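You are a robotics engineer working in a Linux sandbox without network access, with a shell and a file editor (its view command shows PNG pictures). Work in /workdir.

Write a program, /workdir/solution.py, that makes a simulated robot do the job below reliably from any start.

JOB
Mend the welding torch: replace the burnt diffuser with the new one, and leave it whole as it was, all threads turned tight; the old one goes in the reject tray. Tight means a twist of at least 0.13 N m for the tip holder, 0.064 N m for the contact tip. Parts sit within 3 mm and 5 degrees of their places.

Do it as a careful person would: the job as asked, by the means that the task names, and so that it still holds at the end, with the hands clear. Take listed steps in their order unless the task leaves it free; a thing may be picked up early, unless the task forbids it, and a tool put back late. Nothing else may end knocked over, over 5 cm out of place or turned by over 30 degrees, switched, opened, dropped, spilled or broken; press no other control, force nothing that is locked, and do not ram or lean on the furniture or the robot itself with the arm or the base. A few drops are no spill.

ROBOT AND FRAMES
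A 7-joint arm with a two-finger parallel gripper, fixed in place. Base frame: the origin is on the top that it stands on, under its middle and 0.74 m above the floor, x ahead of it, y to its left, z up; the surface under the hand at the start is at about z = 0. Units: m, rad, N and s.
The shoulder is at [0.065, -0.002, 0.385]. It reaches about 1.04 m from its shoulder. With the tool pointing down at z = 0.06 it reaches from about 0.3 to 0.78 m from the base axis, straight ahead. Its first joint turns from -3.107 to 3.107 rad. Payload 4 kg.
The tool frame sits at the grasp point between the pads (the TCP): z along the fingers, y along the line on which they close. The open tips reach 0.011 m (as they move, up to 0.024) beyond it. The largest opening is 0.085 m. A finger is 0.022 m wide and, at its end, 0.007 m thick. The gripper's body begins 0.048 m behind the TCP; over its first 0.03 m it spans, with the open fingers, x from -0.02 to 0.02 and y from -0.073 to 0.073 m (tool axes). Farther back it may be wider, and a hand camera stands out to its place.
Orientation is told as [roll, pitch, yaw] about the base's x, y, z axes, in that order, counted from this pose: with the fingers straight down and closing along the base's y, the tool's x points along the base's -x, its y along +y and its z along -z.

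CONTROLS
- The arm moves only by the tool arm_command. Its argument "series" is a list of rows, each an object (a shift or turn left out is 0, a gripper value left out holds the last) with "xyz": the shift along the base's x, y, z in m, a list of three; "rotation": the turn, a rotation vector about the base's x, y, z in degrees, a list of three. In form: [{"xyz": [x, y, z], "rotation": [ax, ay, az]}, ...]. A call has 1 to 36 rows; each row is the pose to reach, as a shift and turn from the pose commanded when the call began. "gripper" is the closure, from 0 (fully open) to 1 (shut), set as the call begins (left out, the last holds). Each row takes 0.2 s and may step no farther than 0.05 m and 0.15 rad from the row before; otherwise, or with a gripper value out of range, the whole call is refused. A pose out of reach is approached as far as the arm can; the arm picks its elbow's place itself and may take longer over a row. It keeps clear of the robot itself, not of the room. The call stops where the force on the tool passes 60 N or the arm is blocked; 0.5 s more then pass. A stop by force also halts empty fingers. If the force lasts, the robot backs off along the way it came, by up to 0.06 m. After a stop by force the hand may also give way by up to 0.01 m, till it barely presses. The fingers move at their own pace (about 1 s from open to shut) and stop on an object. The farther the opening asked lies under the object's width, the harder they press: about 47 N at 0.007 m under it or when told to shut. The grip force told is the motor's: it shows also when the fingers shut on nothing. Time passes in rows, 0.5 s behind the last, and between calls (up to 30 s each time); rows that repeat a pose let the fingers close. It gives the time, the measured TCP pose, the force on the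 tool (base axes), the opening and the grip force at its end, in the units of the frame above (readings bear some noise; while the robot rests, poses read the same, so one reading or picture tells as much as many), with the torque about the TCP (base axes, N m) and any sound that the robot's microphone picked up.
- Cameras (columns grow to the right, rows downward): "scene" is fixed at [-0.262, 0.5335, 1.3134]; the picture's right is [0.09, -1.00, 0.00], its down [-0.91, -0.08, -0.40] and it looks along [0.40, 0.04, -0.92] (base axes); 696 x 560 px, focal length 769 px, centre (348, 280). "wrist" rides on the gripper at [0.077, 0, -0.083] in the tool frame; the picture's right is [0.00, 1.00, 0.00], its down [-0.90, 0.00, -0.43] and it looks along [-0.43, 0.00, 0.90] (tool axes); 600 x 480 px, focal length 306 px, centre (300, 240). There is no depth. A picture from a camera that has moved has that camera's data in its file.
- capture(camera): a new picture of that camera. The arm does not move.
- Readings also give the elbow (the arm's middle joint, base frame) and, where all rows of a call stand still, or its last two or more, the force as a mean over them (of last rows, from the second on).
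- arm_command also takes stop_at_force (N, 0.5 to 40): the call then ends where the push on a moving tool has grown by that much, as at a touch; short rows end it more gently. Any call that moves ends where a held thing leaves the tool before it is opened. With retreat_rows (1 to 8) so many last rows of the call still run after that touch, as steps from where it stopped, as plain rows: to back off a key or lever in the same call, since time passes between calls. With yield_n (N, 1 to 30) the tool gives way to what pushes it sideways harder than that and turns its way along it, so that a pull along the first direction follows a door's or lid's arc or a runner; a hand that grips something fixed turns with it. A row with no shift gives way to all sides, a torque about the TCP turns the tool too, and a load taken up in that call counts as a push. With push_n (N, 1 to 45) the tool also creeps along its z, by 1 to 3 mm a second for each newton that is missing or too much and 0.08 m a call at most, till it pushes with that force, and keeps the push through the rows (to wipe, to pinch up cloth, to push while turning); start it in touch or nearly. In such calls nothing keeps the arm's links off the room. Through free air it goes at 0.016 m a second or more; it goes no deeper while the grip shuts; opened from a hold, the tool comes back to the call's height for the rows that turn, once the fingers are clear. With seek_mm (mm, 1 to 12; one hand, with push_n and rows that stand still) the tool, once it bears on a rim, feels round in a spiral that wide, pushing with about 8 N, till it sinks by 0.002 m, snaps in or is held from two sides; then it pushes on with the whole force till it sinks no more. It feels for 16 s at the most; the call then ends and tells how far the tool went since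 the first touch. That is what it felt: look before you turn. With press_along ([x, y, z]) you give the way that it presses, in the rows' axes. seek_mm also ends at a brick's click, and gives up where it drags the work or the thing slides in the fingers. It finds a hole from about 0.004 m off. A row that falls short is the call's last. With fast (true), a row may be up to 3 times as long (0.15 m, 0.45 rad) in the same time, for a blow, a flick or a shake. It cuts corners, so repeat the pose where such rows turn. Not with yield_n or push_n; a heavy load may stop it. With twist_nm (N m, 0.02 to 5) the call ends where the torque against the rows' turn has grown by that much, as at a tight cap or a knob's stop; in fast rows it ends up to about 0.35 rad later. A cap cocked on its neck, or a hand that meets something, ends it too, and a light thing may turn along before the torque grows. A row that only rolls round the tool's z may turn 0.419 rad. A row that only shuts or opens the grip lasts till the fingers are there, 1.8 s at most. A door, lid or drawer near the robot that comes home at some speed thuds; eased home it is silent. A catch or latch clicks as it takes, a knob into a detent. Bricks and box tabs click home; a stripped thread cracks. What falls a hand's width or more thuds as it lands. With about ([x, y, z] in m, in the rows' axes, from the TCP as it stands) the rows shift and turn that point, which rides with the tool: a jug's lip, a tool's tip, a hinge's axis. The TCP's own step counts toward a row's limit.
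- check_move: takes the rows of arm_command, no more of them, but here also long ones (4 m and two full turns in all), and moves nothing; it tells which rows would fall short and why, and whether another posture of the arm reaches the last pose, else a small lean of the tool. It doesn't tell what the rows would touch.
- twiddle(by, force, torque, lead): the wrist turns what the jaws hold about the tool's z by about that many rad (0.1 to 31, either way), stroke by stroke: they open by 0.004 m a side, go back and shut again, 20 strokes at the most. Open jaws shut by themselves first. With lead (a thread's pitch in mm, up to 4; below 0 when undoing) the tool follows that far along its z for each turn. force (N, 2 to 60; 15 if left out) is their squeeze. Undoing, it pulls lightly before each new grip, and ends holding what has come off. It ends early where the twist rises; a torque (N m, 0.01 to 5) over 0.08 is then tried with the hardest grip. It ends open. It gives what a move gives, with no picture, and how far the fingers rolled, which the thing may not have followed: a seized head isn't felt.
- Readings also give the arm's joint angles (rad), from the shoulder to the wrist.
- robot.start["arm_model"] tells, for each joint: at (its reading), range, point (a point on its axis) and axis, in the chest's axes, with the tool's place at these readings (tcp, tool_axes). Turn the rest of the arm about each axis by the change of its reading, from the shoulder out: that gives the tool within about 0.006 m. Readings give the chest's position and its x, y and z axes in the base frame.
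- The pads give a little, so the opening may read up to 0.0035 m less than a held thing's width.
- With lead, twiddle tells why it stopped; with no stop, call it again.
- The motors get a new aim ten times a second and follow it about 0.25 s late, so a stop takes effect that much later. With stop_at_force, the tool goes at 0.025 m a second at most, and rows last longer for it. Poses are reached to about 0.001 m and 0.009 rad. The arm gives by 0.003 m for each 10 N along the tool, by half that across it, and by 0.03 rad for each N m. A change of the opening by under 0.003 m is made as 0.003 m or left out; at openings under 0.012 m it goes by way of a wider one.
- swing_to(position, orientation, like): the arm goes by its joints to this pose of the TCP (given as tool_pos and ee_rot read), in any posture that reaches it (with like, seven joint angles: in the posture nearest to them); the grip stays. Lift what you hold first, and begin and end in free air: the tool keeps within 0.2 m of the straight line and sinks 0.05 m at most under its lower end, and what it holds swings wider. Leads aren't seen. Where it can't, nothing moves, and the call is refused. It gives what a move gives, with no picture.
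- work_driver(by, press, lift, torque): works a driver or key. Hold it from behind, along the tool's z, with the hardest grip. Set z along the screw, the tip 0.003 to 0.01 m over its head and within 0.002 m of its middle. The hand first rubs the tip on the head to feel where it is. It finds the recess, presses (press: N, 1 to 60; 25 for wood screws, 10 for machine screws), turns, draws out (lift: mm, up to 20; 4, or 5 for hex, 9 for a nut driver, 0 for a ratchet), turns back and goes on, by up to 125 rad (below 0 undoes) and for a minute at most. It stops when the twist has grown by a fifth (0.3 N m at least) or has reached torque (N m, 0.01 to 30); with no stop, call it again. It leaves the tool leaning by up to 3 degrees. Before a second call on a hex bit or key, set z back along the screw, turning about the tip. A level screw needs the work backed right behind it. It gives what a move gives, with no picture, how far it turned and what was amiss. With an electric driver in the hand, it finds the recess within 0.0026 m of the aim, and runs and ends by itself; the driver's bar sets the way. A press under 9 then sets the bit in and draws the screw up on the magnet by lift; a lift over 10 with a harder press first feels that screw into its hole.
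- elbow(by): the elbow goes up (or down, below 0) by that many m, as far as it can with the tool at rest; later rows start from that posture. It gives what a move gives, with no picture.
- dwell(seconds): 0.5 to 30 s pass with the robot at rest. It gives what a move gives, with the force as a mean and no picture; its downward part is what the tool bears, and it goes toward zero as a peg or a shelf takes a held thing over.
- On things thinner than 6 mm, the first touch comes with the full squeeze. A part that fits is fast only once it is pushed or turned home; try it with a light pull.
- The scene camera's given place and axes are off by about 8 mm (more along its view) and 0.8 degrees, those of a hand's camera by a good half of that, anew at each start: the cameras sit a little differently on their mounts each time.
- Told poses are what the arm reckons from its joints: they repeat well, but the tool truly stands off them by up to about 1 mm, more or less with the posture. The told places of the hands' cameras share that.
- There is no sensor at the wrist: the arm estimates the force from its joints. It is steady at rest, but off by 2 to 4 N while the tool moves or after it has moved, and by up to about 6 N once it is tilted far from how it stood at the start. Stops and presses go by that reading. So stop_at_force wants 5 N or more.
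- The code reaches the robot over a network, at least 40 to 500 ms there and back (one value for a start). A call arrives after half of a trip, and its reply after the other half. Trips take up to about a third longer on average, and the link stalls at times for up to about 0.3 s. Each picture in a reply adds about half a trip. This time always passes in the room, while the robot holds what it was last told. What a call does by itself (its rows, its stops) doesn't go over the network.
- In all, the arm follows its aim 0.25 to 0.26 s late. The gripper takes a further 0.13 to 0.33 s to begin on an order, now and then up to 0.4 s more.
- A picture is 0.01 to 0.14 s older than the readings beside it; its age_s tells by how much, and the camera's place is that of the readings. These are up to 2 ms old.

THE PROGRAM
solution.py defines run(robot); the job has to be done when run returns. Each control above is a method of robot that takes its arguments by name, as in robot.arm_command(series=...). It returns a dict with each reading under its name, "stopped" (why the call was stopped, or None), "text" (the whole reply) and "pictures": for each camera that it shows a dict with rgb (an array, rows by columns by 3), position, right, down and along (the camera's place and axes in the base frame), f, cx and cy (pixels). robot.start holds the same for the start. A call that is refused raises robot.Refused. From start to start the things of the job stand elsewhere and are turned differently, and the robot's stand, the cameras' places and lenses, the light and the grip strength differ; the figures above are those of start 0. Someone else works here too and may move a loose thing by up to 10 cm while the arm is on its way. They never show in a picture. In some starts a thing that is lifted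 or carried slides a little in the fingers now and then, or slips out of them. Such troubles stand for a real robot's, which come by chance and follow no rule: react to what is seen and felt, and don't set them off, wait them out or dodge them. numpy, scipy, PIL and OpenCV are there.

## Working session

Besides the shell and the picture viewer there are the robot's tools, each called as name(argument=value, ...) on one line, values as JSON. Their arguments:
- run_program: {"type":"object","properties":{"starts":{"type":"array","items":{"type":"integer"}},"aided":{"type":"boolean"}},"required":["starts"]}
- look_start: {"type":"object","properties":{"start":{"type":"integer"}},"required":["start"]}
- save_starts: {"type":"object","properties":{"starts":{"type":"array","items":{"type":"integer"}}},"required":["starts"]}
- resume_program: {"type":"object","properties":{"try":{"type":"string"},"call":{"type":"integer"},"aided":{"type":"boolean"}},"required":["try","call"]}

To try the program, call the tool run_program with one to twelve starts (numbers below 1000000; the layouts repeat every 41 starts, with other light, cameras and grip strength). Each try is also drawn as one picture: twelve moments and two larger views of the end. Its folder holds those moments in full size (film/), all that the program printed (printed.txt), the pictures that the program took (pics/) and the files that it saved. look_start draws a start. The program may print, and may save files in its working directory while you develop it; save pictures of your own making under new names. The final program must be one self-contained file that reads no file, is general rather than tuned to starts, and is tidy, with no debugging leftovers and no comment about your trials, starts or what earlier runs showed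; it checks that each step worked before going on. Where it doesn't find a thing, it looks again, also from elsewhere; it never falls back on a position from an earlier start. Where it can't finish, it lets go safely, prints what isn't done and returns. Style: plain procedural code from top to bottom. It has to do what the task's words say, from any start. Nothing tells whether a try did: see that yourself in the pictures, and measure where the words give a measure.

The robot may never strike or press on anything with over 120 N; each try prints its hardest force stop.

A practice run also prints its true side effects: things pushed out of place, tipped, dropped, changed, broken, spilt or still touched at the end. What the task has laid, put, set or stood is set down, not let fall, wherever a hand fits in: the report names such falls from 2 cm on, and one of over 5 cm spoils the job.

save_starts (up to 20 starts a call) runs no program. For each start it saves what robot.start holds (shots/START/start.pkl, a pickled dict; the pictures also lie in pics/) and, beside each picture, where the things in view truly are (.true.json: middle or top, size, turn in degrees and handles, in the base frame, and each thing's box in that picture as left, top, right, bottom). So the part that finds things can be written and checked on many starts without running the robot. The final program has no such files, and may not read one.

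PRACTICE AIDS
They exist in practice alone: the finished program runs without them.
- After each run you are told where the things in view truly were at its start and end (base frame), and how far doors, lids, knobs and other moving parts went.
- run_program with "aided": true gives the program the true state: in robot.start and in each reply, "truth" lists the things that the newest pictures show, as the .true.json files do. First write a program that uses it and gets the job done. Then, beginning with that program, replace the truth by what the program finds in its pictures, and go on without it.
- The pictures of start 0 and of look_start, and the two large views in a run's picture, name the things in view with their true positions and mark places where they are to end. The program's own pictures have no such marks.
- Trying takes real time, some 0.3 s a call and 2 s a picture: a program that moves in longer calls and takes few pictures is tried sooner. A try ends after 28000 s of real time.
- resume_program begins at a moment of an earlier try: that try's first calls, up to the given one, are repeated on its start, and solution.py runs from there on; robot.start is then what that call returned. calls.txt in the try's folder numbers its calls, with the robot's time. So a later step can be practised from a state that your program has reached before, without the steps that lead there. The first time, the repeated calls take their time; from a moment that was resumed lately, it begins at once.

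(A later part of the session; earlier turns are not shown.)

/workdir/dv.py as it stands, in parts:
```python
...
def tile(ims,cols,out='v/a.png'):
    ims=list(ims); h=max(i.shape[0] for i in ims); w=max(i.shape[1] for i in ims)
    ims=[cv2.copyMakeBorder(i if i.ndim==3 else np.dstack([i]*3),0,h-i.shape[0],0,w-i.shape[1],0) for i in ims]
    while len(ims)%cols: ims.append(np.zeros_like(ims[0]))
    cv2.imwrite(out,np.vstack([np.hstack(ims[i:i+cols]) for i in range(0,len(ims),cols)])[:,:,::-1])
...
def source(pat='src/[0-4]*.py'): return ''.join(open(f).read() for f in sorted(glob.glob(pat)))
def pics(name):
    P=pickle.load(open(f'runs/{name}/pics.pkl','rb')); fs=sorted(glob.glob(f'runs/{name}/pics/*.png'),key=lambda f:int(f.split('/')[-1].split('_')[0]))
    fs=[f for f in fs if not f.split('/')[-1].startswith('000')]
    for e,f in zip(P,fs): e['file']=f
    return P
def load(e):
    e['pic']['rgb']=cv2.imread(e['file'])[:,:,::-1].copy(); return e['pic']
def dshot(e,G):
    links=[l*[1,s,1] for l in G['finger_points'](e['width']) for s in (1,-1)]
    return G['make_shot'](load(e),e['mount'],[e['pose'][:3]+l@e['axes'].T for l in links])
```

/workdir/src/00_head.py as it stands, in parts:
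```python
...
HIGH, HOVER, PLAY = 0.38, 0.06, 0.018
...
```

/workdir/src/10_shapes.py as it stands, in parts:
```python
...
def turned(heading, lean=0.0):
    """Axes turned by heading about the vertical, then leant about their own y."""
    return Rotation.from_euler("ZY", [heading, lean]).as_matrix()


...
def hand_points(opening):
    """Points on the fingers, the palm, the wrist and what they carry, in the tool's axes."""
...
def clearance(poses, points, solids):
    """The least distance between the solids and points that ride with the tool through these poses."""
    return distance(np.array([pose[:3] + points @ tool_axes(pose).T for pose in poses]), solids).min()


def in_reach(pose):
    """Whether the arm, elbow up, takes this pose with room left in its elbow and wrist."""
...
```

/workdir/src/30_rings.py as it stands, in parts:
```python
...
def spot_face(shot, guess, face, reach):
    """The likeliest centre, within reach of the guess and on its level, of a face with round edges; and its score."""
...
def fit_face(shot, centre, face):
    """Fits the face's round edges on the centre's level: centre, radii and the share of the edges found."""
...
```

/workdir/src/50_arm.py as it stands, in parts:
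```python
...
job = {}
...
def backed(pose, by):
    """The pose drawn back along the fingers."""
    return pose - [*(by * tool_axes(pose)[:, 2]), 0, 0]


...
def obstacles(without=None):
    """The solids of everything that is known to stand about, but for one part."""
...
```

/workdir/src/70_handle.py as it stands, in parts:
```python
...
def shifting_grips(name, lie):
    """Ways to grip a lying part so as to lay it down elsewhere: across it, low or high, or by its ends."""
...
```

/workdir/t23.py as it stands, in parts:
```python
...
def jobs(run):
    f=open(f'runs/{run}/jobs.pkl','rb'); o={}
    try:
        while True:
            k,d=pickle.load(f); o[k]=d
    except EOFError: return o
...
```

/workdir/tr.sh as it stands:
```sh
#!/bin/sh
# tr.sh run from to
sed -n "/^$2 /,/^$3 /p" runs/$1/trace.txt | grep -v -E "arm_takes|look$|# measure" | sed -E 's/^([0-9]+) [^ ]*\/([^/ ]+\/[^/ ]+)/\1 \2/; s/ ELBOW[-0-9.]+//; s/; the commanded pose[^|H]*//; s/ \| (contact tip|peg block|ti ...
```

```bash
cd /workdir && cat dv.py; sed -n 1,60p src/40_colours.py
```

```text
import pickle,glob,numpy as np,cv2
def log(name): return pickle.load(open(f'runs/{name}/log.pkl','rb'))
def proj(p,X):
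    d=np.asarray(X,float)-p['position']; z=d@p['along']
    return np.stack([p['cx']+p['f']*(d@p['right'])/z,p['cy']+p['f']*(d@p['down'])/z],-1)
def crop(p,X,h=40,sc=3,label='',im=None):
    u,v=proj(p,X); im=p['rgb'] if im is None else im
    c=cv2.getRectSubPix(np.ascontiguousarray(im),(2*h,2*h),(float(round(u))-.5,float(round(v))-.5))
    c=cv2.resize(c,None,fx=sc,fy=sc,interpolation=cv2.INTER_CUBIC)
    cv2.putText(c,label,(2,12),0,0.4,(255,255,0),1); return c
def tile(ims,cols,out='v/a.png'):
    ims=list(ims); h=max(i.shape[0] for i in ims); w=max(i.shape[1] for i in ims)
    ims=[cv2.copyMakeBorder(i if i.ndim==3 else np.dstack([i]*3),0,h-i.shape[0],0,w-i.shape[1],0) for i in ims]
    while len(ims)%cols: ims.append(np.zeros_like(ims[0]))
    cv2.imwrite(out,np.vstack([np.hstack(ims[i:i+cols]) for i in range(0,len(ims),cols)])[:,:,::-1])
def thing(e,n):
    for x in e['truth']:
        if x['name']==n: return x
def alltruth(L):
    d={}
    for e in L:
        for x in e['truth']: d[x['name']]=x
    return d
def source(pat='src/[0-4]*.py'): return ''.join(open(f).read() for f in sorted(glob.glob(pat)))
def pics(name):
    P=pickle.load(open(f'runs/{name}/pics.pkl','rb')); fs=sorted(glob.glob(f'runs/{name}/pics/*.png'),key=lambda f:int(f.split('/')[-1].split('_')[0]))
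    fs=[f for f in fs if not f.split('/')[-1].startswith('000')]
    for e,f in zip(P,fs): e['file']=f
    return P
def load(e):
    e['pic']['rgb']=cv2.imread(e['file'])[:,:,::-1].copy(); return e['pic']
def dshot(e,G):
    links=[l*[1,s,1] for l in G['finger_points'](e['width']) for s in (1,-1)]
    return G['make_shot'](load(e),e['mount'],[e['pose'][:3]+l@e['axes'].T for l in links])
# ---------------------------------------------------------------- things, found by their colours

def colours(shot):
    """Masks of the colours that matter, judged against the bench's own colour in this picture."""
    if "masks" not in shot:
        rgb = cv2.GaussianBlur(shot["rgb"], (0, 0), 0.8)
        r, g, b = np.moveaxis(rgb[::4, ::4], -1, 0)
        benchlike = (g > 1.02 * r) & (g < 1.45 * r) & (g > 0.98 * b) & (g < 1.35 * b) & (g > 45) & (g < 160)
        bench = np.median(rgb[::4, ::4][benchlike], 0) if benchlike.sum() > 200 else np.float32([85, 97, 87])
        r, g, b = np.moveaxis((rgb + 4) / (bench + 4), -1, 0)
        light, red, blue = (r + g + b) / 3, np.log(r / g), np.log(b / g)
        seen = np.ones(light.shape, np.uint8)
        for points in shot["blockers"]:
            cv2.fillConvexPoly(seen, cv2.convexHull(np.int32(np.clip(project(shot, points), -3e3, 3e3))), 0)
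        masks = {
            "seen": seen,
            "bench": (np.abs(red) < 0.065) & (np.abs(blue) < 0.09) & (light > 0.35) & (light < 1.5),
            "blue": blue - red / 2 > 0.3,
            "orange": (red - blue / 2 > 0.6) & (r > 0.95),
            "metal": (blue - red / 2 < -0.28) & (red - blue / 2 > 0.2),
            "white": (light > np.where(red > 0.065, 1.05, 1.5)) & (np.abs(red - 0.1) < 0.16) & (np.abs(blue) < 0.18),
            "black": (light < 0.62) & (np.abs(red - 0.2) < 0.15) & (np.abs(blue) < 0.22),
        }
        shot["masks"] = {name: np.float32(mask * seen) for name, mask in masks.items()}
    return shot["masks"]


def agreement(shots, clues, places):
    """How well the clues (colour, weight, points) hold at each place (x, y, heading): 1 at best."""
    scores = []
    for batch in np.array_split(places, 1 + len(places) // 5000):
        cos, sin, score = np.cos(batch[:, 2:]), np.sin(batch[:, 2:]), 0
        for colour, weight, (x, y, z) in ((colour, weight, points.T) for colour, weight, points in clues):
            points = np.stack([batch[:, :1] + cos * x - sin * y, batch[:, 1:2] + sin * x + cos * y, 0 * cos + z], -1)
            views = [(colours(shot), project(shot, points)) for shot in shots]
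            hits, seen = (sum(sample(masks[name], pixels) for masks, pixels in views) for name in (colour, "seen"))
            score = score + weight * (hits / np.maximum(seen, 1)).mean(1)
        scores.append(score)
    return np.concatenate(scores) / sum(max(weight, 0) for _, weight, _ in clues)


def refine(shots, clues, place, step):
    """The best place for the clues within a step or two of this one, and their agreement there."""
    for scale in (1.0, 0.5, 0.25):
        places = place + scale * lattice((-1, 1), (-1, 1), (-1, 1), 0.34) * [step, step, 0.2]
        scores = agreement(shots, clues, places)
        place = places[scores > scores.max() - 0.01].mean(0)
    return place, float(scores.max())


def fit_clues(shots, clues, centre, reach, step=0.01):
    """The best place for the clues within reach of the centre, and their agreement; the first holds at any heading."""
    spots = level_grid([centre[0], centre[1], 0], reach, step).reshape(-1, 3)
    spots = spots[agreement(shots, clues[:1], spots) > 0.45]
    if not len(spots):
        return np.array([centre[0], centre[1], 0.0]), 0.0
    places = (spots[:, None] + np.arange(-12, 12)[:, None] * [0, 0, np.pi / 12]).reshape(-1, 3)
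    return refine(shots, clues, places[np.argmax(agreement(shots, clues, places))], step)
```

```bash
cd /workdir && cat > t24.py <<'E'
import sys; from dv import *
# t24 run:n ... : show wrist pictures nearest after call n
ims=[]
for a in sys.argv[1:]:
    r,ns=a.split(':'); P=pics(r)
    for n in ns.split(','):
        e=next(e for e in P if e['n']>=int(n)); im=load(e)['rgb'].copy(); cv2.putText(im,f"{r} {e['n']}",(4,16),0,0.5,(255,255,0),1); ims.append(im)
tile(ims,3)
E
python t24.py 023_start20:165,168 023_start18:738 023_start25:90 023_start34:905 023_start17:155; ./tr.sh 023_start18 711 745 220 | grep -v look_round | head -30;  ./tr.sh 023_start25 74 130 220 | grep -v look_round | head -40
```

```text
711 TEST/set_fingers t1106 p[0.5186,0.1578,0.1838] r[0,0,-2.81] w0.0297 g0 F[-1,-0,-1] heard: thud | new diffuser [0.624,0.034,0.011] y176 t80
   # DROP new diffuser
712 grip_on_torch/set_fingers t1108 p[0.5186,0.1578,0.1838] r[0,0,-2.81] w0.0384 g0 F[-1,-0,-1] | new diffuser [0.774,0.004,0.01] y-11 t90
713 grip_on_torch/travel t1110 p[0.4699,0.2189,0.2091] r[-0,0,-2.65] w0.0384 g0 F[-1,-1,-1] | new diffuser [0.865,-0.013,0.01] y169 t90
714 get_off_torch/grip_on_torch t1111 p[0.47,0.2193,0.1887] r[0,-0,-2.65] w0.0384 g0 F[-1,-1,0]
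715 grip_on_torch/lower t1114 p[0.4706,0.2193,0.1391] r[0,0,-2.66] w0.0384 g0 F[-0,-2,-1]
716 close_on/set_fingers t1116 p[0.4705,0.2192,0.139] r[0,0,-2.66] w0.0123 g0 F[-1,-1,-0]
717 back_off/set_fingers t1117 p[0.4704,0.2192,0.139] r[0,0,-2.66] w0.0204 g0 F[-1,-1,-0]
718 get_off_torch/back_off t1119 p[0.4698,0.219,0.2089] r[-0,0,-2.66] w0.0204 g0 F[-1,-1,-2]
   # spots [[0.867, -0.018, 0], [0.615, 0.01, 0], [0.503, 0.034, 0], [0.355, 0.07, 0]]
   # lying? new diffuser [ 0.8667 -0.0132  1.4638] 0.8358 0.0 [0.84, 0.84, 0.78, 0.78, 0.59, 0.59]
   # holes -0.9998893
   # PRINT Setback: there is no room for the hand round the new diffuser.
745 back_off/set_fingers t1147 p[0.7475,0.0532,0.1249] r[0,0,1.82] w0.0283 g0 F[-2,0,-1]
74 TEST/set_fingers t376 p[0.2,0.633,0.1836] r[0,0,-1.79] w0.0293 g0 F[1,1,0] heard: thud
   # DROP burnt diffuser
75 grip_on_torch/set_fingers t378 p[0.2,0.633,0.1835] r[0,0,-1.79] w0.0384 g0 F[1,1,0]
76 grip_on_torch/travel t380 p[0.1799,0.5211,0.209] r[0,-0,-1.79] w0.0384 g0 F[-1,1,-1]
77 get_off_torch/grip_on_torch t381 p[0.1802,0.5209,0.1894] r[0,0,-1.8] w0.0384 g0 F[-3,1,-1]
78 grip_on_torch/lower t384 p[0.18,0.5206,0.1385] r[0,-0,-1.79] w0.0384 g0 F[-2,2,2]
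79 close_on/set_fingers t386 p[0.1801,0.5207,0.1386] r[-0.01,-0,-1.79] w0.0132 g0 F[-2,3,1]
80 back_off/set_fingers t387 p[0.18,0.5207,0.1394] r[-0.01,-0,-1.79] w0.0211 g0 F[-2,3,1]
81 get_off_torch/back_off t389 p[0.1805,0.5216,0.2099] r[0,-0,-1.79] w0.0211 g0 F[-0,1,-2]
   # spots [[0.2, 0.633, 0], [-0.016, 0.741, 0], [-0.032, 0.553, 0], [0.236, 0.413, 0]]
   # lying? burnt diffuser [0.2    0.6351 4.6257] 0.5343 0.005 [0.52, 0.52, 0.52, 0.53, 0.47, 0.47]
   # lying? burnt diffuser [-0.016  0.741  0.   ] 0.0 0.0 [0, -0.21, 0, -0.21, 0, -0.21]
   # lying? burnt diffuser [-0.032  0.553  0.   ] 0.0 0.0 [0, -0.21, 0, -0.21, 0, -0.21]
   # lying? burnt diffuser [0.2376 0.4094 3.3667] 0.0555 0.01 [0, 0.02, 0, 0.03, 0, 0.06]
```

View /workdir/v/a.png

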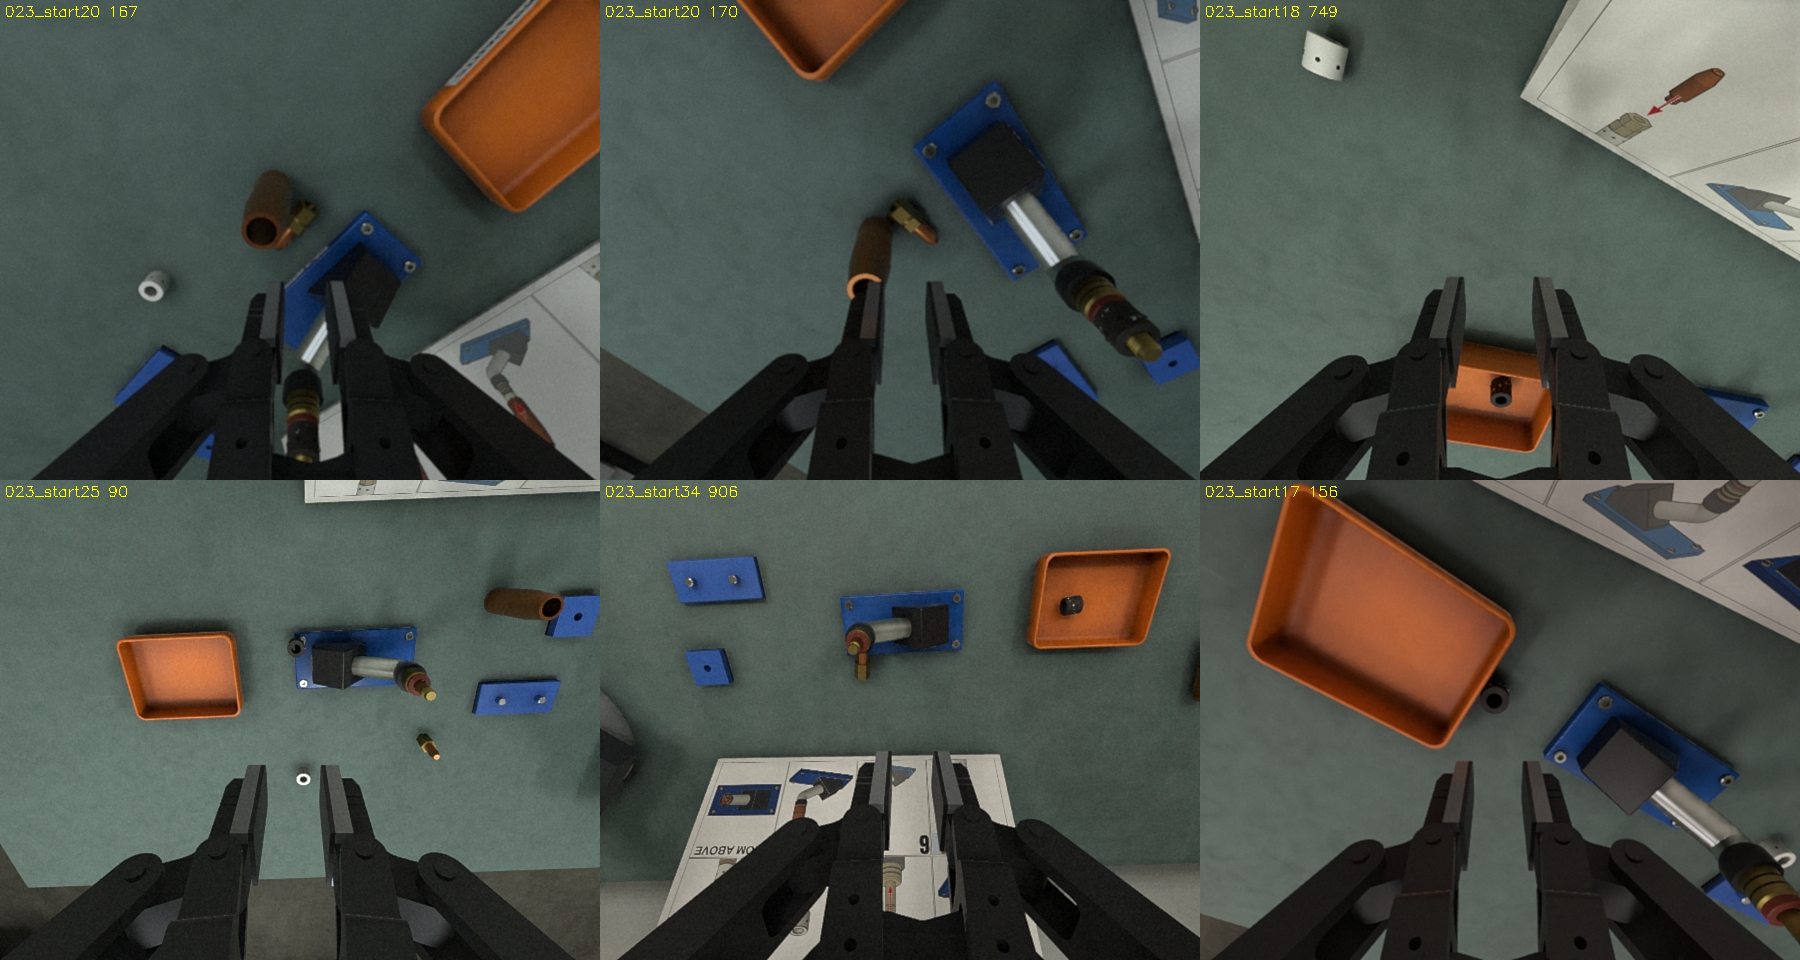

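```bash
cd /workdir && grep "# things" runs/023_start18/trace.txt | cut -c1-900; ./tr.sh 023_start18 299 345 200 | grep -v -E "look_round|grip_on_torch" | head -24; echo; ./tr.sh 023_start34 890 945 200 | grep -v -E "look_round|grip_on_torch" | head -24; echo; ./tr.sh 023_start17 137 200 200 | grep -v -E "look_round|grip_on_torch" | head -30
```

```text
   # things {'torch': array([0.47032984, 0.21934327, 0.00694444]), 'tray': array([ 0.71842508,  0.22826192, -3.1267117 ]), 'peg block': array([ 0.29984963,  0.28021147, -3.14510143]), 'tip block': array([ 0.26182093,  0.1786331 , -3.13582745]), 'leaflet': array([ 0.5446788 ,  0.00873563, -1.81401933])} [(array([ 0.88032985, -0.20065673]), array([ 0.02408935, -0.99970981]))]
299 TEST/set_fingers t555 p[0.4093,0.248,0.2649] r[0,0,-2.52] w0.0384 g0 F[-1,1,-1] heard: thud | torch nozzle [0.384,0.285,0.014] y-146 t90
   # DROP nozzle
304 close_on/set_fingers t564 p[0.4705,0.2196,0.1599] r[0.01,-0,-2.65] w0.0213 g0 F[-1,0,-1]
305 back_off/set_fingers t566 p[0.4702,0.2197,0.1596] r[0,0,-2.65] w0.0291 g0 F[-1,-0,1]
306 get_off_torch/back_off t568 p[0.4703,0.2196,0.2301] r[-0,-0,-2.65] w0.0291 g0 F[-2,-0,-3]
   # spots [[0.377, 0.292, 0], [0.397, 0.268, 0], [0.393, 0.36, 0], [0.797, 0.256, 0]]
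   # lying? nozzle [0.3877 0.2799 2.147 ] 0.877 0.0 [0.75, 0.88, 0.82, 0.74, 0.65, 0.68]
   # grip [0.3798 0.2922 0.0281 2.147  0.67  ] 0.028 -0.9008 0.046
326 lift/set_fingers t594 p[0.3774,0.2921,0.1253] r[-0,-0,2.49] w0.0465 g0 F[-1,-1,-1]
327 travel/raise_elbow t596 p[0.3772,0.2921,0.1248] r[-0,-0,2.49] w0.0465 g0 F[-2,-2,-1]
328 lift/travel t601 p[0.3614,0.3199,0.0804] r[0,-0.59,-1.32] w0.0465 g0 F[-2,-3,-2]
329 lift/travel t603 p[0.3596,0.3238,0.0754] r[0,-0.67,-1] w0.0465 g0 F[-3,-3,-0]
330 pick_up/lift t604 p[0.3657,0.3126,0.0594] r[0.01,-0.67,-1] w0.0465 g0 F[-2,-3,1]
331 lift/lower t607 p[0.3797,0.2923,0.0279] r[-0,-0.67,-0.99] w0.0465 g0 F[-3,-5,1]
332 close_on/set_fingers t610 p[0.3799,0.2925,0.0281] r[-0,-0.67,-0.99] w0.0277 g44 F[-3,-4,1] | torch nozzle [0.386,0.283,0.014] y-146 t90
333 pick_up/lift t612 p[0.3592,0.3236,0.0783] r[-0,-0.67,-1] w0.0277 g44 F[-2,-3,-2] HAND[1,0,18]t90
336 set_down/travel t618 p[0.2698,0.3691,0.1543] r[0,0.45,-2.9] w0.0213 g1 F[-0,-0,-1] STOP stopped in row 23: the held thing left the toolHAND[52,-13,149]t179
   # PRINT Setback: the nozzle slipped out of the fingers.
337 back_off/set_fingers t619 p[0.2696,0.3692,0.1539] r[0.01,0.45,-2.9] w0.0291 g0 F[-1,-1,-1] | torch nozzle [0.376,0.409,0.043] y108 t180
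338 TEST/back_off t623 p[0.2394,0.3617,0.2171] r[-0,0.45,-2.9] w0.0291 g0 F[-0,-1,-1]
343 close_on/set_fingers t634 p[0.4703,0.2195,0.1604] r[-0,-0,-2.65] w0.0213 g0 F[-1,-0,1]
344 back_off/set_fingers t635 p[0.4703,0.2195,0.1604] r[-0,-0,-2.65] w0.0291 g0 F[-1,-0,1]
345 get_off_torch/back_off t637 p[0.4705,0.2192,0.2308] r[0,0,-2.65] w0.0291 g0 F[-2,-2,-2]

890 TEST/set_fingers t1543 p[0.4307,-0.2972,0.2023] r[-0,0,2.47] w0.0273 g0 F[-0,0,-1] heard: thud, thud | tip holder [0.371,-0.275,0.011] y-44 t75
   # DROP tip holder
895 close_on/set_fingers t1554 p[0.4171,-0.2479,0.157] r[0,0,2.02] w0.0105 g0 F[0,-0,-1]
896 back_off/set_fingers t1555 p[0.4171,-0.2479,0.157] r[0,0,2.02] w0.0183 g0 F[0,-0,-1]
897 get_off_torch/back_off t1558 p[0.4171,-0.2476,0.2272] r[0,0,2.02] w0.0183 g0 F[-1,-0,-1]
   # spots [[0.379, -0.269, 0], [0.063, -0.249, 0], [0.643, -0.609, 0]]
   # lying? tip holder [ 0.369  -0.2787  0.695 ] 0.8434 0.005 [0.82, 0.68, 0.84, 0.68, 0.78, 0.65]
   # grip [ 0.3654 -0.2817  0.033  -2.4466  0.2   ] 0.017 0.2 0.035
917 lift/set_fingers t1590 p[0.3782,-0.2693,0.1856] r[-0,0,1.04] w0.0351 g0 F[-0,-0,-2]
918 lift/travel t1592 p[0.3558,-0.2896,0.0919] r[0,-0.2,0.7] w0.0351 g0 F[-1,1,-2]
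919 pick_up/lift t1593 p[0.3592,-0.2863,0.0722] r[0,-0.2,0.7] w0.0351 g0 F[0,1,-2]
920 lift/lower t1597 p[0.3656,-0.2811,0.0329] r[0,-0.2,0.69] w0.0351 g0 F[-0,1,-1]
921 close_on/set_fingers t1600 p[0.3658,-0.2821,0.0352] r[-0,-0.2,0.69] w0.0177 g39 F[-1,1,1] | tip holder [0.373,-0.277,0.012] y-38 t76
922 pick_up/lift t1602 p[0.3557,-0.289,0.0926] r[-0,-0.2,0.7] w0.0171 g38 F[-1,1,-2] HAND[-4,-1,25]t77
941 set_down/travel t1611 p[0.3562,-0.288,0.0974] r[0,-0.2,0.7] w0.0093 g0 F[-0,-0,-2] STOP stopped in row 1: the held thing left the toolHAND[-58,-14,92]t90
   # PRINT Setback: the tip holder slipped out of the fingers.
942 back_off/set_fingers t1613 p[0.3562,-0.2879,0.0973] r[0,-0.2,0.7] w0.0171 g0 F[-0,-0,-1]
943 TEST/back_off t1615 p[0.345,-0.2968,0.1661] r[0,-0.2,0.7] w0.0171 g0 F[-1,1,-2]

137 TEST/set_fingers t475 p[0.5567,0.2319,0.1839] r[-0,-0,-2.7] w0.0296 g0 F[1,0,-1] heard: thud
   # DROP burnt diffuser
142 close_on/set_fingers t485 p[0.4702,0.2204,0.1389] r[0,-0,-2.65] w0.0129 g0 F[2,1,1]
143 back_off/set_fingers t486 p[0.4702,0.2204,0.1389] r[0,-0,-2.65] w0.0207 g0 F[2,1,1]
144 get_off_torch/back_off t488 p[0.4705,0.2204,0.2097] r[0,-0,-2.65] w0.0207 g0 F[2,1,-2]
   # spots [[0.641, 0.232, 0], [0.189, 0.616, 0], [0.505, 0.464, 0], [0.185, -0.028, 0]]
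   # lying? burnt diffuser [0.644  0.2324 2.4729] 0.7251 0.0 [0.72, 0.73, 0.71, 0.71, 0.57, 0.58]
   # PRINT Setback: there is no room for the hand round the burnt diffuser.
163 back_off/set_fingers t518 p[0.6411,0.232,0.1252] r[0,0,-1.36] w0.0289 g0 F[1,0,-0]
164 TEST/back_off t520 p[0.641,0.232,0.1948] r[0,0,-1.36] w0.0289 g0 F[2,2,-1]
   # lying? burnt diffuser [0.6441 0.2312 5.1972] 0.7291 0.0 [0.72, 0.73, 0.7, 0.7, 0.54, 0.54]
   # PRINT Setback: there is no room for the hand round the burnt diffuser.
174 back_off/set_fingers t535 p[0.644,0.2322,0.1249] r[0,-0,2.11] w0.0367 g0 F[2,1,-0]
175 TEST/back_off t537 p[0.6437,0.2322,0.1952] r[0,-0,2.11] w0.0367 g0 F[2,1,-1]
   # lying? burnt diffuser [0.644  0.2324 1.56  ] 0.7223 0.0 [0.72, 0.72, 0.7, 0.7, 0.56, 0.57]
   # grip [ 0.6359  0.2319  0.0286 -0.0108 -0.35  ] 0.018 -0.35 0.024
186 lift/set_fingers t551 p[0.6444,0.2311,0.1253] r[0,-0,-1.37] w0.0238 g0 F[2,1,0]
187 lift/travel t556 p[0.6153,0.233,0.0852] r[0,0.35,3.13] w0.0238 g0 F[3,-0,-0]
188 fetch/lift t557 p[0.6224,0.232,0.0662] r[-0,0.35,3.12] w0.0238 g0 F[0,-0,-1]
189 lift/lower t561 p[0.6353,0.232,0.028] r[0.01,0.35,3.14] w0.0238 g0 F[1,1,0]
190 close_on/set_fingers t563 p[0.6353,0.2319,0.0281] r[0.01,0.35,3.14] w0.0199 g44 F[1,1,0] | burnt diffuser [0.643,0.232,0.009] y-178 t0
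191 fetch/lift t565 p[0.6151,0.2318,0.0881] r[-0.01,0.35,3.13] w0.0199 g44 F[2,1,-0] HAND[1,0,21]t1
```

```bash
cd /workdir && ./tr.sh 023_start18 345 560 170 | grep -v -E "look_round|grip_on_torch" | head -24; echo; ./tr.sh 023_start34 943 1090 170 | grep -v -E "look_round|grip_on_torch" | head -24; grep -E "\| tip holder" runs/023_start34/trace.txt | tail -2 | sed -E 's/.*(\| tip holder[^|]*).*/\1/'
cat > t25.py <<'E'
from dv import *; from t23 import jobs
exec(source('src/*.py'))
class R:
    def note(s,*a): print(*a)
    def check_move(s,**k): return {}
job.update(jobs('023_start18')[743]); job['robot']=R()
name='new diffuser'
lie={'foot':np.array([0.8667,-0.0132,0.01])-0.0095*turned(1.4638)[:,0],'axes':turned(1.4638,np.pi/2)}
S=obstacles(name)
for pose,w,l in shifting_grips(name,lie)[-14:]:
    print(pose.round(3),in_reach(pose),in_reach(backed(pose,HOVER)),[round(clearance([pose],hand_points(w+.012),[s]),3) for s in S if clearance([pose],hand_points(w+.012),[s])<0.02])
print(job['things'])
E
python t25.py
```

```text
345 get_off_torch/back_off t637 p[0.4705,0.2192,0.2308] r[0,0,-2.65] w0.0291 g0 F[-2,-2,-2]
350 travel/raise_elbow t644 p[0.2696,0.3691,0.2998] r[-0,-0,-0.69] w0.0291 g0 F[-1,-1,-1]
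   # spots [[0.39, 0.405, 0], [0.39, 0.357, 0], [0.422, 0.405, 0]]
   # lying? nozzle [ 0.3804  0.3955 -1.2428] 0.3972 0.0 [0.4, 0.32, 0.39, 0.32, 0.38, 0.32]
   # lying? nozzle [ 0.3864  0.3929 -1.454 ] 0.3126 0.005 [0.31, 0.26, 0.31, 0.27, 0.3, 0.27]
   # lying? nozzle [ 0.3779  0.3933 -1.1887] 0.3532 0.0 [0.35, 0.33, 0.34, 0.32, 0.3, 0.32]
   # spots [[0.374, 0.405, 0], [0.39, 0.361, 0], [0.358, 0.377, 0], [0.798, 0.245, 0]]
   # lying? nozzle [0.3851 0.377  1.8319] 0.3749 0.0 [0.37, 0.32, 0.34, 0.36, 0.35, 0.34]
402 travel/raise_elbow t713 p[0.3739,0.4055,0.1253] r[-0,0,-0.83] w0.0291 g0 F[-0,-1,-2]
   # lying? nozzle [ 0.3844  0.3925 -1.3788] 0.3172 0.005 [0.31, 0.27, 0.32, 0.29, 0.3, 0.29]
   # lying? nozzle [ 0.38    0.3928 -1.1915] 0.3239 0.01 [0.3, 0.26, 0.32, 0.28, 0.32, 0.27]
   # lying? nozzle [ 0.7739  0.2241 -1.5566] 0.5765 0.01 [0.5, 0.51, 0.56, 0.53, 0.58, 0.56]
   # spots [[0.402, 0.393, 0], [0.374, 0.409, 0], [0.434, 0.369, 0], [0.394, 0.357, 0]]
   # lying? nozzle [ 0.379   0.3941 -1.2374] 0.3387 0.0 [0.34, 0.31, 0.33, 0.3, 0.34, 0.31]
   # lying? nozzle [ 0.3954  0.4072 -2.9968] 0.2207 0.01 [0.2, 0.09, 0.21, 0.09, 0.22, 0.09]
   # spots [[0.398, 0.413, 0], [0.458, 0.445, 0], [0.422, 0.433, 0], [0.37, 0.401, 0]]
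   # lying? nozzle [ 0.3808  0.3956 -1.2599] 0.4002 0.005 [0.39, 0.34, 0.4, 0.35, 0.38, 0.37]
476 travel/raise_elbow t819 p[0.3976,0.4131,0.125] r[0,0,-0.86] w0.0291 g0 F[-1,0,-0]
   # lying? nozzle [0.4578 0.4451 0.    ] 0.0 0.0 [0, -0.21, 0, -0.21, 0, -0.21]
   # lying? nozzle [0.3825 0.3792 1.7373] 0.4097 0.0 [0.36, 0.41, 0.36, 0.39, 0.36, 0.37]
   # lying? nozzle [0.3849 0.3765 1.8502] 0.3596 0.0 [0.36, 0.3, 0.34, 0.33, 0.35, 0.34]
   # spots [[0.374, 0.413, 0], [0.362, 0.441, 0], [0.39, 0.361, 0], [0.362, 0.473, 0]]
   # lying? nozzle [ 0.381   0.3943 -1.3906] 0.4331 0.0 [0.43, 0.4, 0.42, 0.4, 0.4, 0.42]
   # lying? nozzle [0.3618 0.4731 0.    ] 0.0 0.0 [0, -0.21, 0, -0.21, 0, -0.21]

943 TEST/back_off t1615 p[0.345,-0.2968,0.1661] r[0,-0.2,0.7] w0.0171 g0 F[-1,1,-2]
948 close_on/set_fingers t1627 p[0.4169,-0.2476,0.1567] r[0,-0,2.02] w0.0105 g0 F[-0,1,-1]
949 back_off/set_fingers t1628 p[0.4169,-0.2476,0.1567] r[0,-0,2.02] w0.0183 g0 F[-0,0,-1]
950 get_off_torch/back_off t1631 p[0.4169,-0.2482,0.2272] r[0,-0,2.02] w0.0183 g0 F[-2,0,-1]
   # spots [[0.448, -0.24, 0], [0.42, -0.252, 0]]
   # lying? tip holder [ 0.4226 -0.2494  0.3073] 0.6732 0.005 [0.65, 0.6, 0.67, 0.61, 0.64, 0.6]
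970 travel/raise_elbow t1663 p[0.4481,-0.2402,0.1853] r[0,0,1.19] w0.0183 g0 F[-1,1,-1]
   # standing? tip holder face [ 0.3821 -0.2517  0.01  ] 0.0007 2
   # lying? tip holder [ 0.4503 -0.2427 -2.8977] 0.5992 0.0 [0.6, 0.56, 0.52, 0.54, 0.5, 0.54]
   # spots [[0.42, -0.252, 0], [0.688, -0.448, 0], [0.448, -0.24, 0], [0.628, -0.508, 0]]
   # standing? tip holder face [ 0.3824 -0.2395 -0.0314] 0.0156 2
   # lying? tip holder [ 0.4501 -0.2427 -2.9028] 0.5986 0.0 [0.6, 0.53, 0.52, 0.54, 0.49, 0.51]
   # lying? tip holder [ 0.681  -0.4326 -2.1549] 0.5357 0.01 [0.49, 0.47, 0.5, 0.48, 0.54, 0.54]
   # lying? tip holder [ 0.4225 -0.2494  0.306 ] 0.6641 0.005 [0.64, 0.6, 0.66, 0.6, 0.63, 0.59]
1016 travel/raise_elbow t1741 p[0.448,-0.2396,0.1852] r[-0,0,-2.3] w0.0183 g0 F[-1,1,-1]
   # lying? tip holder [ 0.6204 -0.4928  2.5639] 0.5247 0.01 [0.52, 0.49, 0.52, 0.5, 0.52, 0.52]
   # spots [[0.424, -0.252, 0], [0.452, -0.24, 0]]
   # spots [[0.424, -0.248, 0], [0.008, -0.2, 0]]
1044 travel/raise_elbow t1793 p[0.2365,-0.4101,0.3003] r[0,0,0.58] w0.0183 g0 F[-1,0,-1]
   # lying? tip holder [ 0.0082 -0.2     0.    ] 0.0 0.0 [0, -0.21, 0, -0.21, 0, -0.21]
   # spots [[0.44, -0.24, 0], [0.412, -0.256, 0], [0.692, -0.564, 0]]
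   # lying? tip holder [ 0.6907 -0.5726 -2.579 ] 0.5825 0.0 [0.58, 0.55, 0.56, 0.53, 0.56, 0.52]
   # spots [[0.444, -0.24, 0], [0.416, -0.252, 0]]
1081 back_off/set_fingers t1867 p[0.3563,-0.2884,0.3] r[0,0,0.97] w0.0264 g0 F[-1,1,-1]
| tip holder [0.423,-0.251,0.02] y119 t98 
| tip holder [0.422,-0.251,0.019] y102 t90 
[ 0.87 -0.01  0.03 -0.11  0.  ] False False []
[ 0.87 -0.01  0.03  3.04  0.  ] False False []
[ 0.87 -0.01  0.03 -0.11  0.2 ] False False []
[ 0.86 -0.01  0.03  3.04  0.2 ] False False []
[ 0.86 -0.01  0.03 -0.11 -0.2 ] False False []
[ 0.87 -0.01  0.03  3.04 -0.2 ] False False []
[ 0.88 -0.01  0.03 -0.11  0.35] False False []
[ 0.86 -0.01  0.03  3.04  0.35] True True []
[ 0.86 -0.01  0.03 -0.11 -0.35] True True []
[ 0.88 -0.01  0.03  3.04 -0.35] False False []
[ 0.88 -0.01  0.03 -0.11  0.5 ] False False []
[ 0.85 -0.01  0.03  3.04  0.5 ] True True [np.float64(0.019)]
[ 0.85 -0.01  0.03 -0.11 -0.5 ] True True []
[ 0.88 -0.01  0.03  3.04 -0.5 ] False False []
{'torch': array([0.47, 0.22, 0.01]), 'peg block': array([ 0.3 ,  0.28, -3.16]), 'tip block': array([ 0.26,  0.18, -3.14]), 'leaflet': array([ 0.55,  0.01, -1.81]), 'tray': array([ 0.72,  0.23, -3.14])}
```

```bash
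cd /workdir && sed -n '/^355 /,/^372 /p' runs/023_start18/trace.txt | cut -c1-150; cat src/30_rings.py; python t24.py 023_start18:358,361,364 
```

```text
355 TEST/fetch/pick_up/find/look_round/look
   # spots [[0.39, 0.405, 0.0], [0.39, 0.357, 0.0], [0.422, 0.405, 0.0]]
356 TEST/fetch/pick_up/find/examine/look_round/<genexpr>/arm_takes
357 TEST/fetch/pick_up/find/examine/look_round/travel t655 p[0.3906,0.4051,0.1251] r[0.0,-0.0,2.64] w0.0291 g0 F[-3.0,-0.0,-1.0]
358 TEST/fetch/pick_up/find/examine/look_round/look
359 TEST/fetch/pick_up/find/examine/look_round/<genexpr>/arm_takes
360 TEST/fetch/pick_up/find/examine/look_round/travel t660 p[0.3898,0.4059,0.1245] r[-0.0,0.0,-2.26] w0.0291 g0 F[-1.0,-0.0,-1.0] ELBOW-0.05
361 TEST/fetch/pick_up/find/examine/look_round/look
362 TEST/fetch/pick_up/find/examine/look_round/<genexpr>/arm_takes
363 TEST/fetch/pick_up/find/examine/look_round/travel t664 p[0.3896,0.4052,0.1245] r[0.0,0.0,-0.86] w0.0291 g0 F[-1.0,-0.0,-1.0] ELBOW-0.12
364 TEST/fetch/pick_up/find/examine/look_round/look
   # measure nozzle 1.19 [0.0083]
   # measure nozzle 1.08 [0.008]
   # measure nozzle 0.93 [0.008]
   # measure nozzle 0.89 [0.0125]
   # measure nozzle 0.62 [0.0128]
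   # measure nozzle 0.72 [0.0121]
   # lying? nozzle [ 0.3804  0.3955 -1.2428] 0.3972 0.0 [0.4, 0.32, 0.39, 0.32, 0.38, 0.32]
365 TEST/fetch/pick_up/find/examine/look_round/<genexpr>/arm_takes
366 TEST/fetch/pick_up/find/examine/look_round/travel t666 p[0.3895,0.3569,0.1253] r[0.0,-0.0,-0.91] w0.0291 g0 F[-1.0,-1.0,-2.0] ELBOW-0.12
367 TEST/fetch/pick_up/find/examine/look_round/look
368 TEST/fetch/pick_up/find/examine/look_round/<genexpr>/arm_takes
369 TEST/fetch/pick_up/find/examine/look_round/travel t670 p[0.3896,0.3572,0.1248] r[-0.0,0.0,-2.32] w0.0291 g0 F[-1.0,-1.0,-0.0] ELBOW-0.05
370 TEST/fetch/pick_up/find/examine/look_round/look
371 TEST/fetch/pick_up/find/examine/look_round/<genexpr>/arm_takes
372 TEST/fetch/pick_up/find/examine/look_round/travel t675 p[0.3897,0.3574,0.125] r[0.01,0.0,2.56] w0.0291 g0 F[-1.0,-0.0,0.0]

# ---------------------------------------------------------------- round faces, measured finely

def tones(shot, face):
    """For each of the face's edges, the picture in the tone that rises across that edge."""
    logs = 100 * np.log(shot["rgb"] + 10)
    return [logs @ np.float32(tone) for _, tone, _ in face]


def spot_face(shot, guess, face, reach):
    """The likeliest centre, within reach of the guess and on its level, of a face with round edges; and its score."""
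    outer = max(radius for radius, _, _ in face)
    step = max(0.0003, 0.5 * np.linalg.norm(guess - shot["origin"]) / shot["f"])
    grid = level_grid(guess, reach + outer + 3 * step, step)
    offsets = level_grid([0, 0, 0], outer + 2 * step, step)[..., :2]
    apart = np.linalg.norm(offsets, axis=-1) + 1e-9
    score = 0
    for (radius, _, weight), tone in zip(face, tones(shot, face)):
        slope = np.gradient(cv2.GaussianBlur(sample(tone, project(shot, grid)), (0, 0), 1.0))
        band = np.exp(-0.5 * ((apart - radius) / (0.8 * step)) ** 2)
        for axis in (0, 1):
            kernel = np.float32(weight * band / band.sum() * offsets[..., axis] / apart)
            score = score + cv2.filter2D(slope[axis] / (np.hypot(*slope) + 1.5), -1, kernel)
    score[np.linalg.norm(grid - guess, axis=-1) > reach] = -1
    best = np.unravel_index(np.argmax(score), score.shape)
    return grid[best], float(score[best])


def fit_face(shot, centre, face):
    """Fits the face's round edges on the centre's level: centre, radii and the share of the edges found."""
    pictures = tones(shot, face)
    pixel = np.linalg.norm(centre - shot["origin"]) / shot["f"]
    spokes = circle(1.0, 0.0, 72)
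    radii = np.array([radius for radius, _, _ in face])
    shares = np.repeat([weight / len(spokes) for _, _, weight in face], len(spokes))
    design = np.hstack([np.tile(spokes[:, :2], (len(face), 1)), np.repeat(np.eye(len(face)), len(spokes), 0)])
    for span in (3.5, 3.0, 2.5):
        across = np.linspace(-span, span, 29) * pixel
        offsets, strengths = [], []
        for radius, tone in zip(radii, pictures):
            points = centre + spokes[:, None] * (radius + across)[None, :, None]
            slope = np.gradient(cv2.blur(sample(tone, project(shot, points)), (5, 1)), across / pixel, axis=1)
            peak = slope.max(1, keepdims=True)
            crest = np.maximum(slope - 0.5 * peak, 0) + 1e-9
            offsets.append(crest @ across / crest.sum(1))
            strengths.append(np.clip(peak[:, 0] / 6.0, 0, 1))
        offsets, strengths = np.concatenate(offsets), np.concatenate(strengths)
        weights = strengths * shares + 1e-8
        for _ in range(6):
            change = np.linalg.lstsq(design * weights[:, None] ** 0.5, offsets * weights ** 0.5, rcond=None)[0]
            misses = np.abs(design @ change - offsets) / pixel
            weights = strengths * shares / (1 + (misses / 0.3) ** 2) + 1e-8
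        centre, radii = centre + [change[0], change[1], 0], radii + change[2:]
    return centre, radii, float(np.sum(shares * (misses < 0.8) * (strengths > 0.5)))
```

View /workdir/v/a.png

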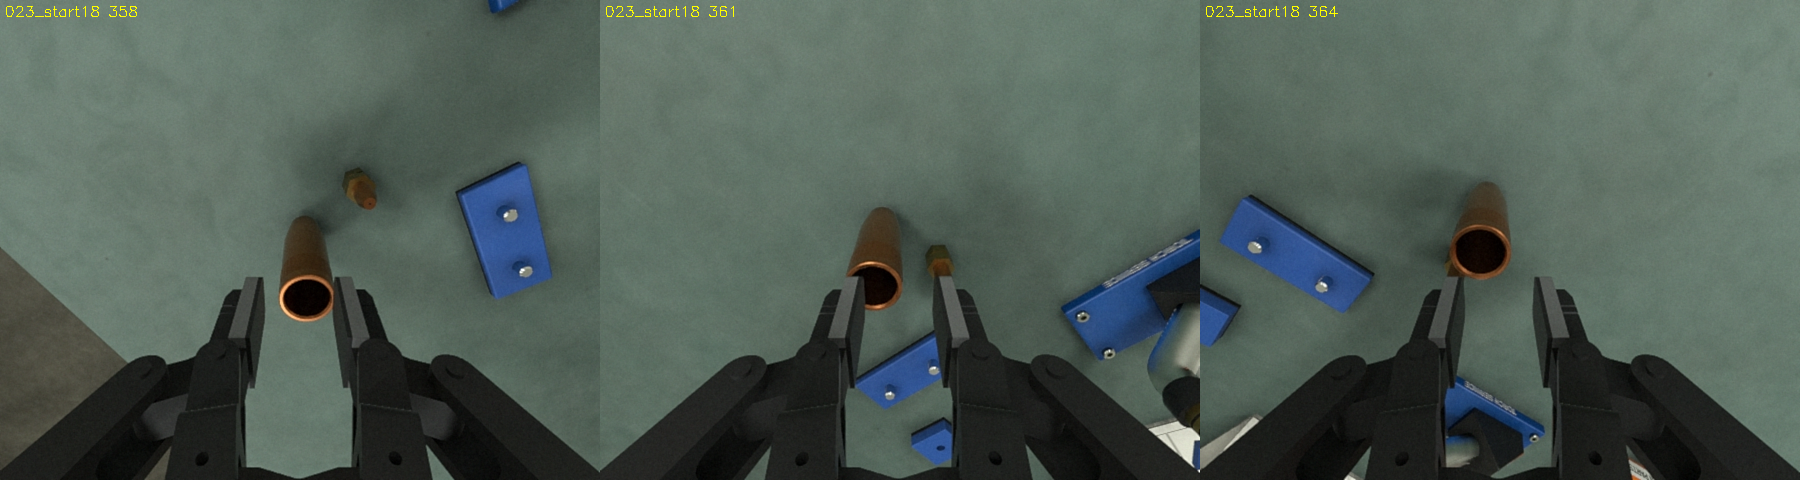

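```bash
cd /workdir && cat > t26.py <<'E'
from dv import *
exec(source())
P=pics('023_start18')
for n in (358,361,364,367,370):
    e=next(e for e in P if e['n']>=n); s=dshot(e,globals())
    for r in (0.0105,0.011,0.0115,0.012):
        face=[(r,(1,0,0),1.0)]
        c,sc=spot_face(s,np.array([0.39,0.405,0.09]),face,0.03); c,rr,sh=fit_face(s,c,face)
        print(n,r,c.round(4),rr.round(4),round(sc+sh,2),end=' | ')
    print()
E
python t26.py
```

```text
358 0.0105 [0.3796 0.4064 0.09  ] [0.0106] 1.86 | 358 0.011 [0.3796 0.4064 0.09  ] [0.0106] 1.85 | 358 0.0115 [0.3796 0.4064 0.09  ] [0.0106] 1.84 | 358 0.012 [0.3796 0.4065 0.09  ] [0.0106] 1.6 | 
361 0.0105 [0.3792 0.4103 0.09  ] [0.0106] 1.4 | 361 0.011 [0.3792 0.4103 0.09  ] [0.0106] 1.41 | 361 0.0115 [0.3792 0.4103 0.09  ] [0.0106] 1.37 | 361 0.012 [0.3792 0.4103 0.09  ] [0.0106] 1.14 | 
364 0.0105 [0.3745 0.4105 0.09  ] [0.0107] 1.9 | 364 0.011 [0.3745 0.4105 0.09  ] [0.0107] 1.9 | 364 0.0115 [0.3745 0.4105 0.09  ] [0.0107] 1.85 | 364 0.012 [0.3745 0.4105 0.09  ] [0.0107] 1.57 | 
367 0.0105 [0.3747 0.4087 0.09  ] [0.0109] 1.84 | 367 0.011 [0.3747 0.4087 0.09  ] [0.0109] 1.87 | 367 0.0115 [0.3747 0.4087 0.09  ] [0.0109] 1.83 | 367 0.012 [0.3747 0.4087 0.09  ] [0.0109] 1.52 | 
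370 0.0105 [0.3795 0.4083 0.09  ] [0.0107] 1.9 | 370 0.011 [0.3795 0.4083 0.09  ] [0.0107] 1.91 | 370 0.0115 [0.3795 0.4083 0.09  ] [0.0107] 1.81 | 370 0.012 [0.3779 0.4073 0.09  ] [0.0122] 0.9 | 
```

```bash
cd /workdir && cat > t27.py <<'E'
import glob,re,collections
rows=[]
for f in sorted(glob.glob('runs/02[0-9]_*/trace.txt')):
    tilt=None; prev=''
    for l in open(f):
        m=re.search(r'new diffuser \[([^]]*)\] y-?\d+ t(\d+)',l)
        if m: tilt=int(m.group(2)); z=m.group(1).split(',')[2]
        if '# holes' in l: rows.append((tilt,prev.split()[1],round(float(l.split()[-1]),2),z))
        if '# standing?' in l or '# lying?' in l: prev=l
d=collections.defaultdict(list)
for t,k,v,z in rows: d[(round((t or 0)/90)*90,k,float(z)>0.015)].append(v)
for k,v in d.items(): print(k,sorted(v))
E
python t27.py
```

```text
(0, 'standing?', False) [-1.0, -1.0, -1.0, -1.0, -1.0, -1.0, -1.0, -0.99, -0.99, -0.99, -0.99, -0.99, -0.98, -0.98, -0.98, -0.97, -0.97, -0.97, -0.97, -0.97, -0.97, -0.97, -0.97, -0.97, -0.96, -0.96, -0.96, -0.96, -0.95, -0.95, -0.95, -0.95, -0.95, -0.94, -0.93, -0.92, -0.91, -0.91, -0.9, -0.9, -0.89, -0.89, -0.88, -0.85, -0.82, -0.82, -0.77, 0.14]
(0, 'standing?', True) [-0.99, -0.99, -0.95, -0.95, -0.94, -0.85, -0.45, 0.29]
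(180, 'standing?', False) [1.0]
(90, 'lying?', False) [-1.0, -1.0, -1.0, -1.0, -1.0, 1.0, 1.0, 1.0, 1.0, 1.0, 1.0, 1.0, 1.0, 1.0, 1.0, 1.0, 1.0, 1.0, 1.0, 1.0, 1.0]
(90, 'standing?', False) [-1.0]
```

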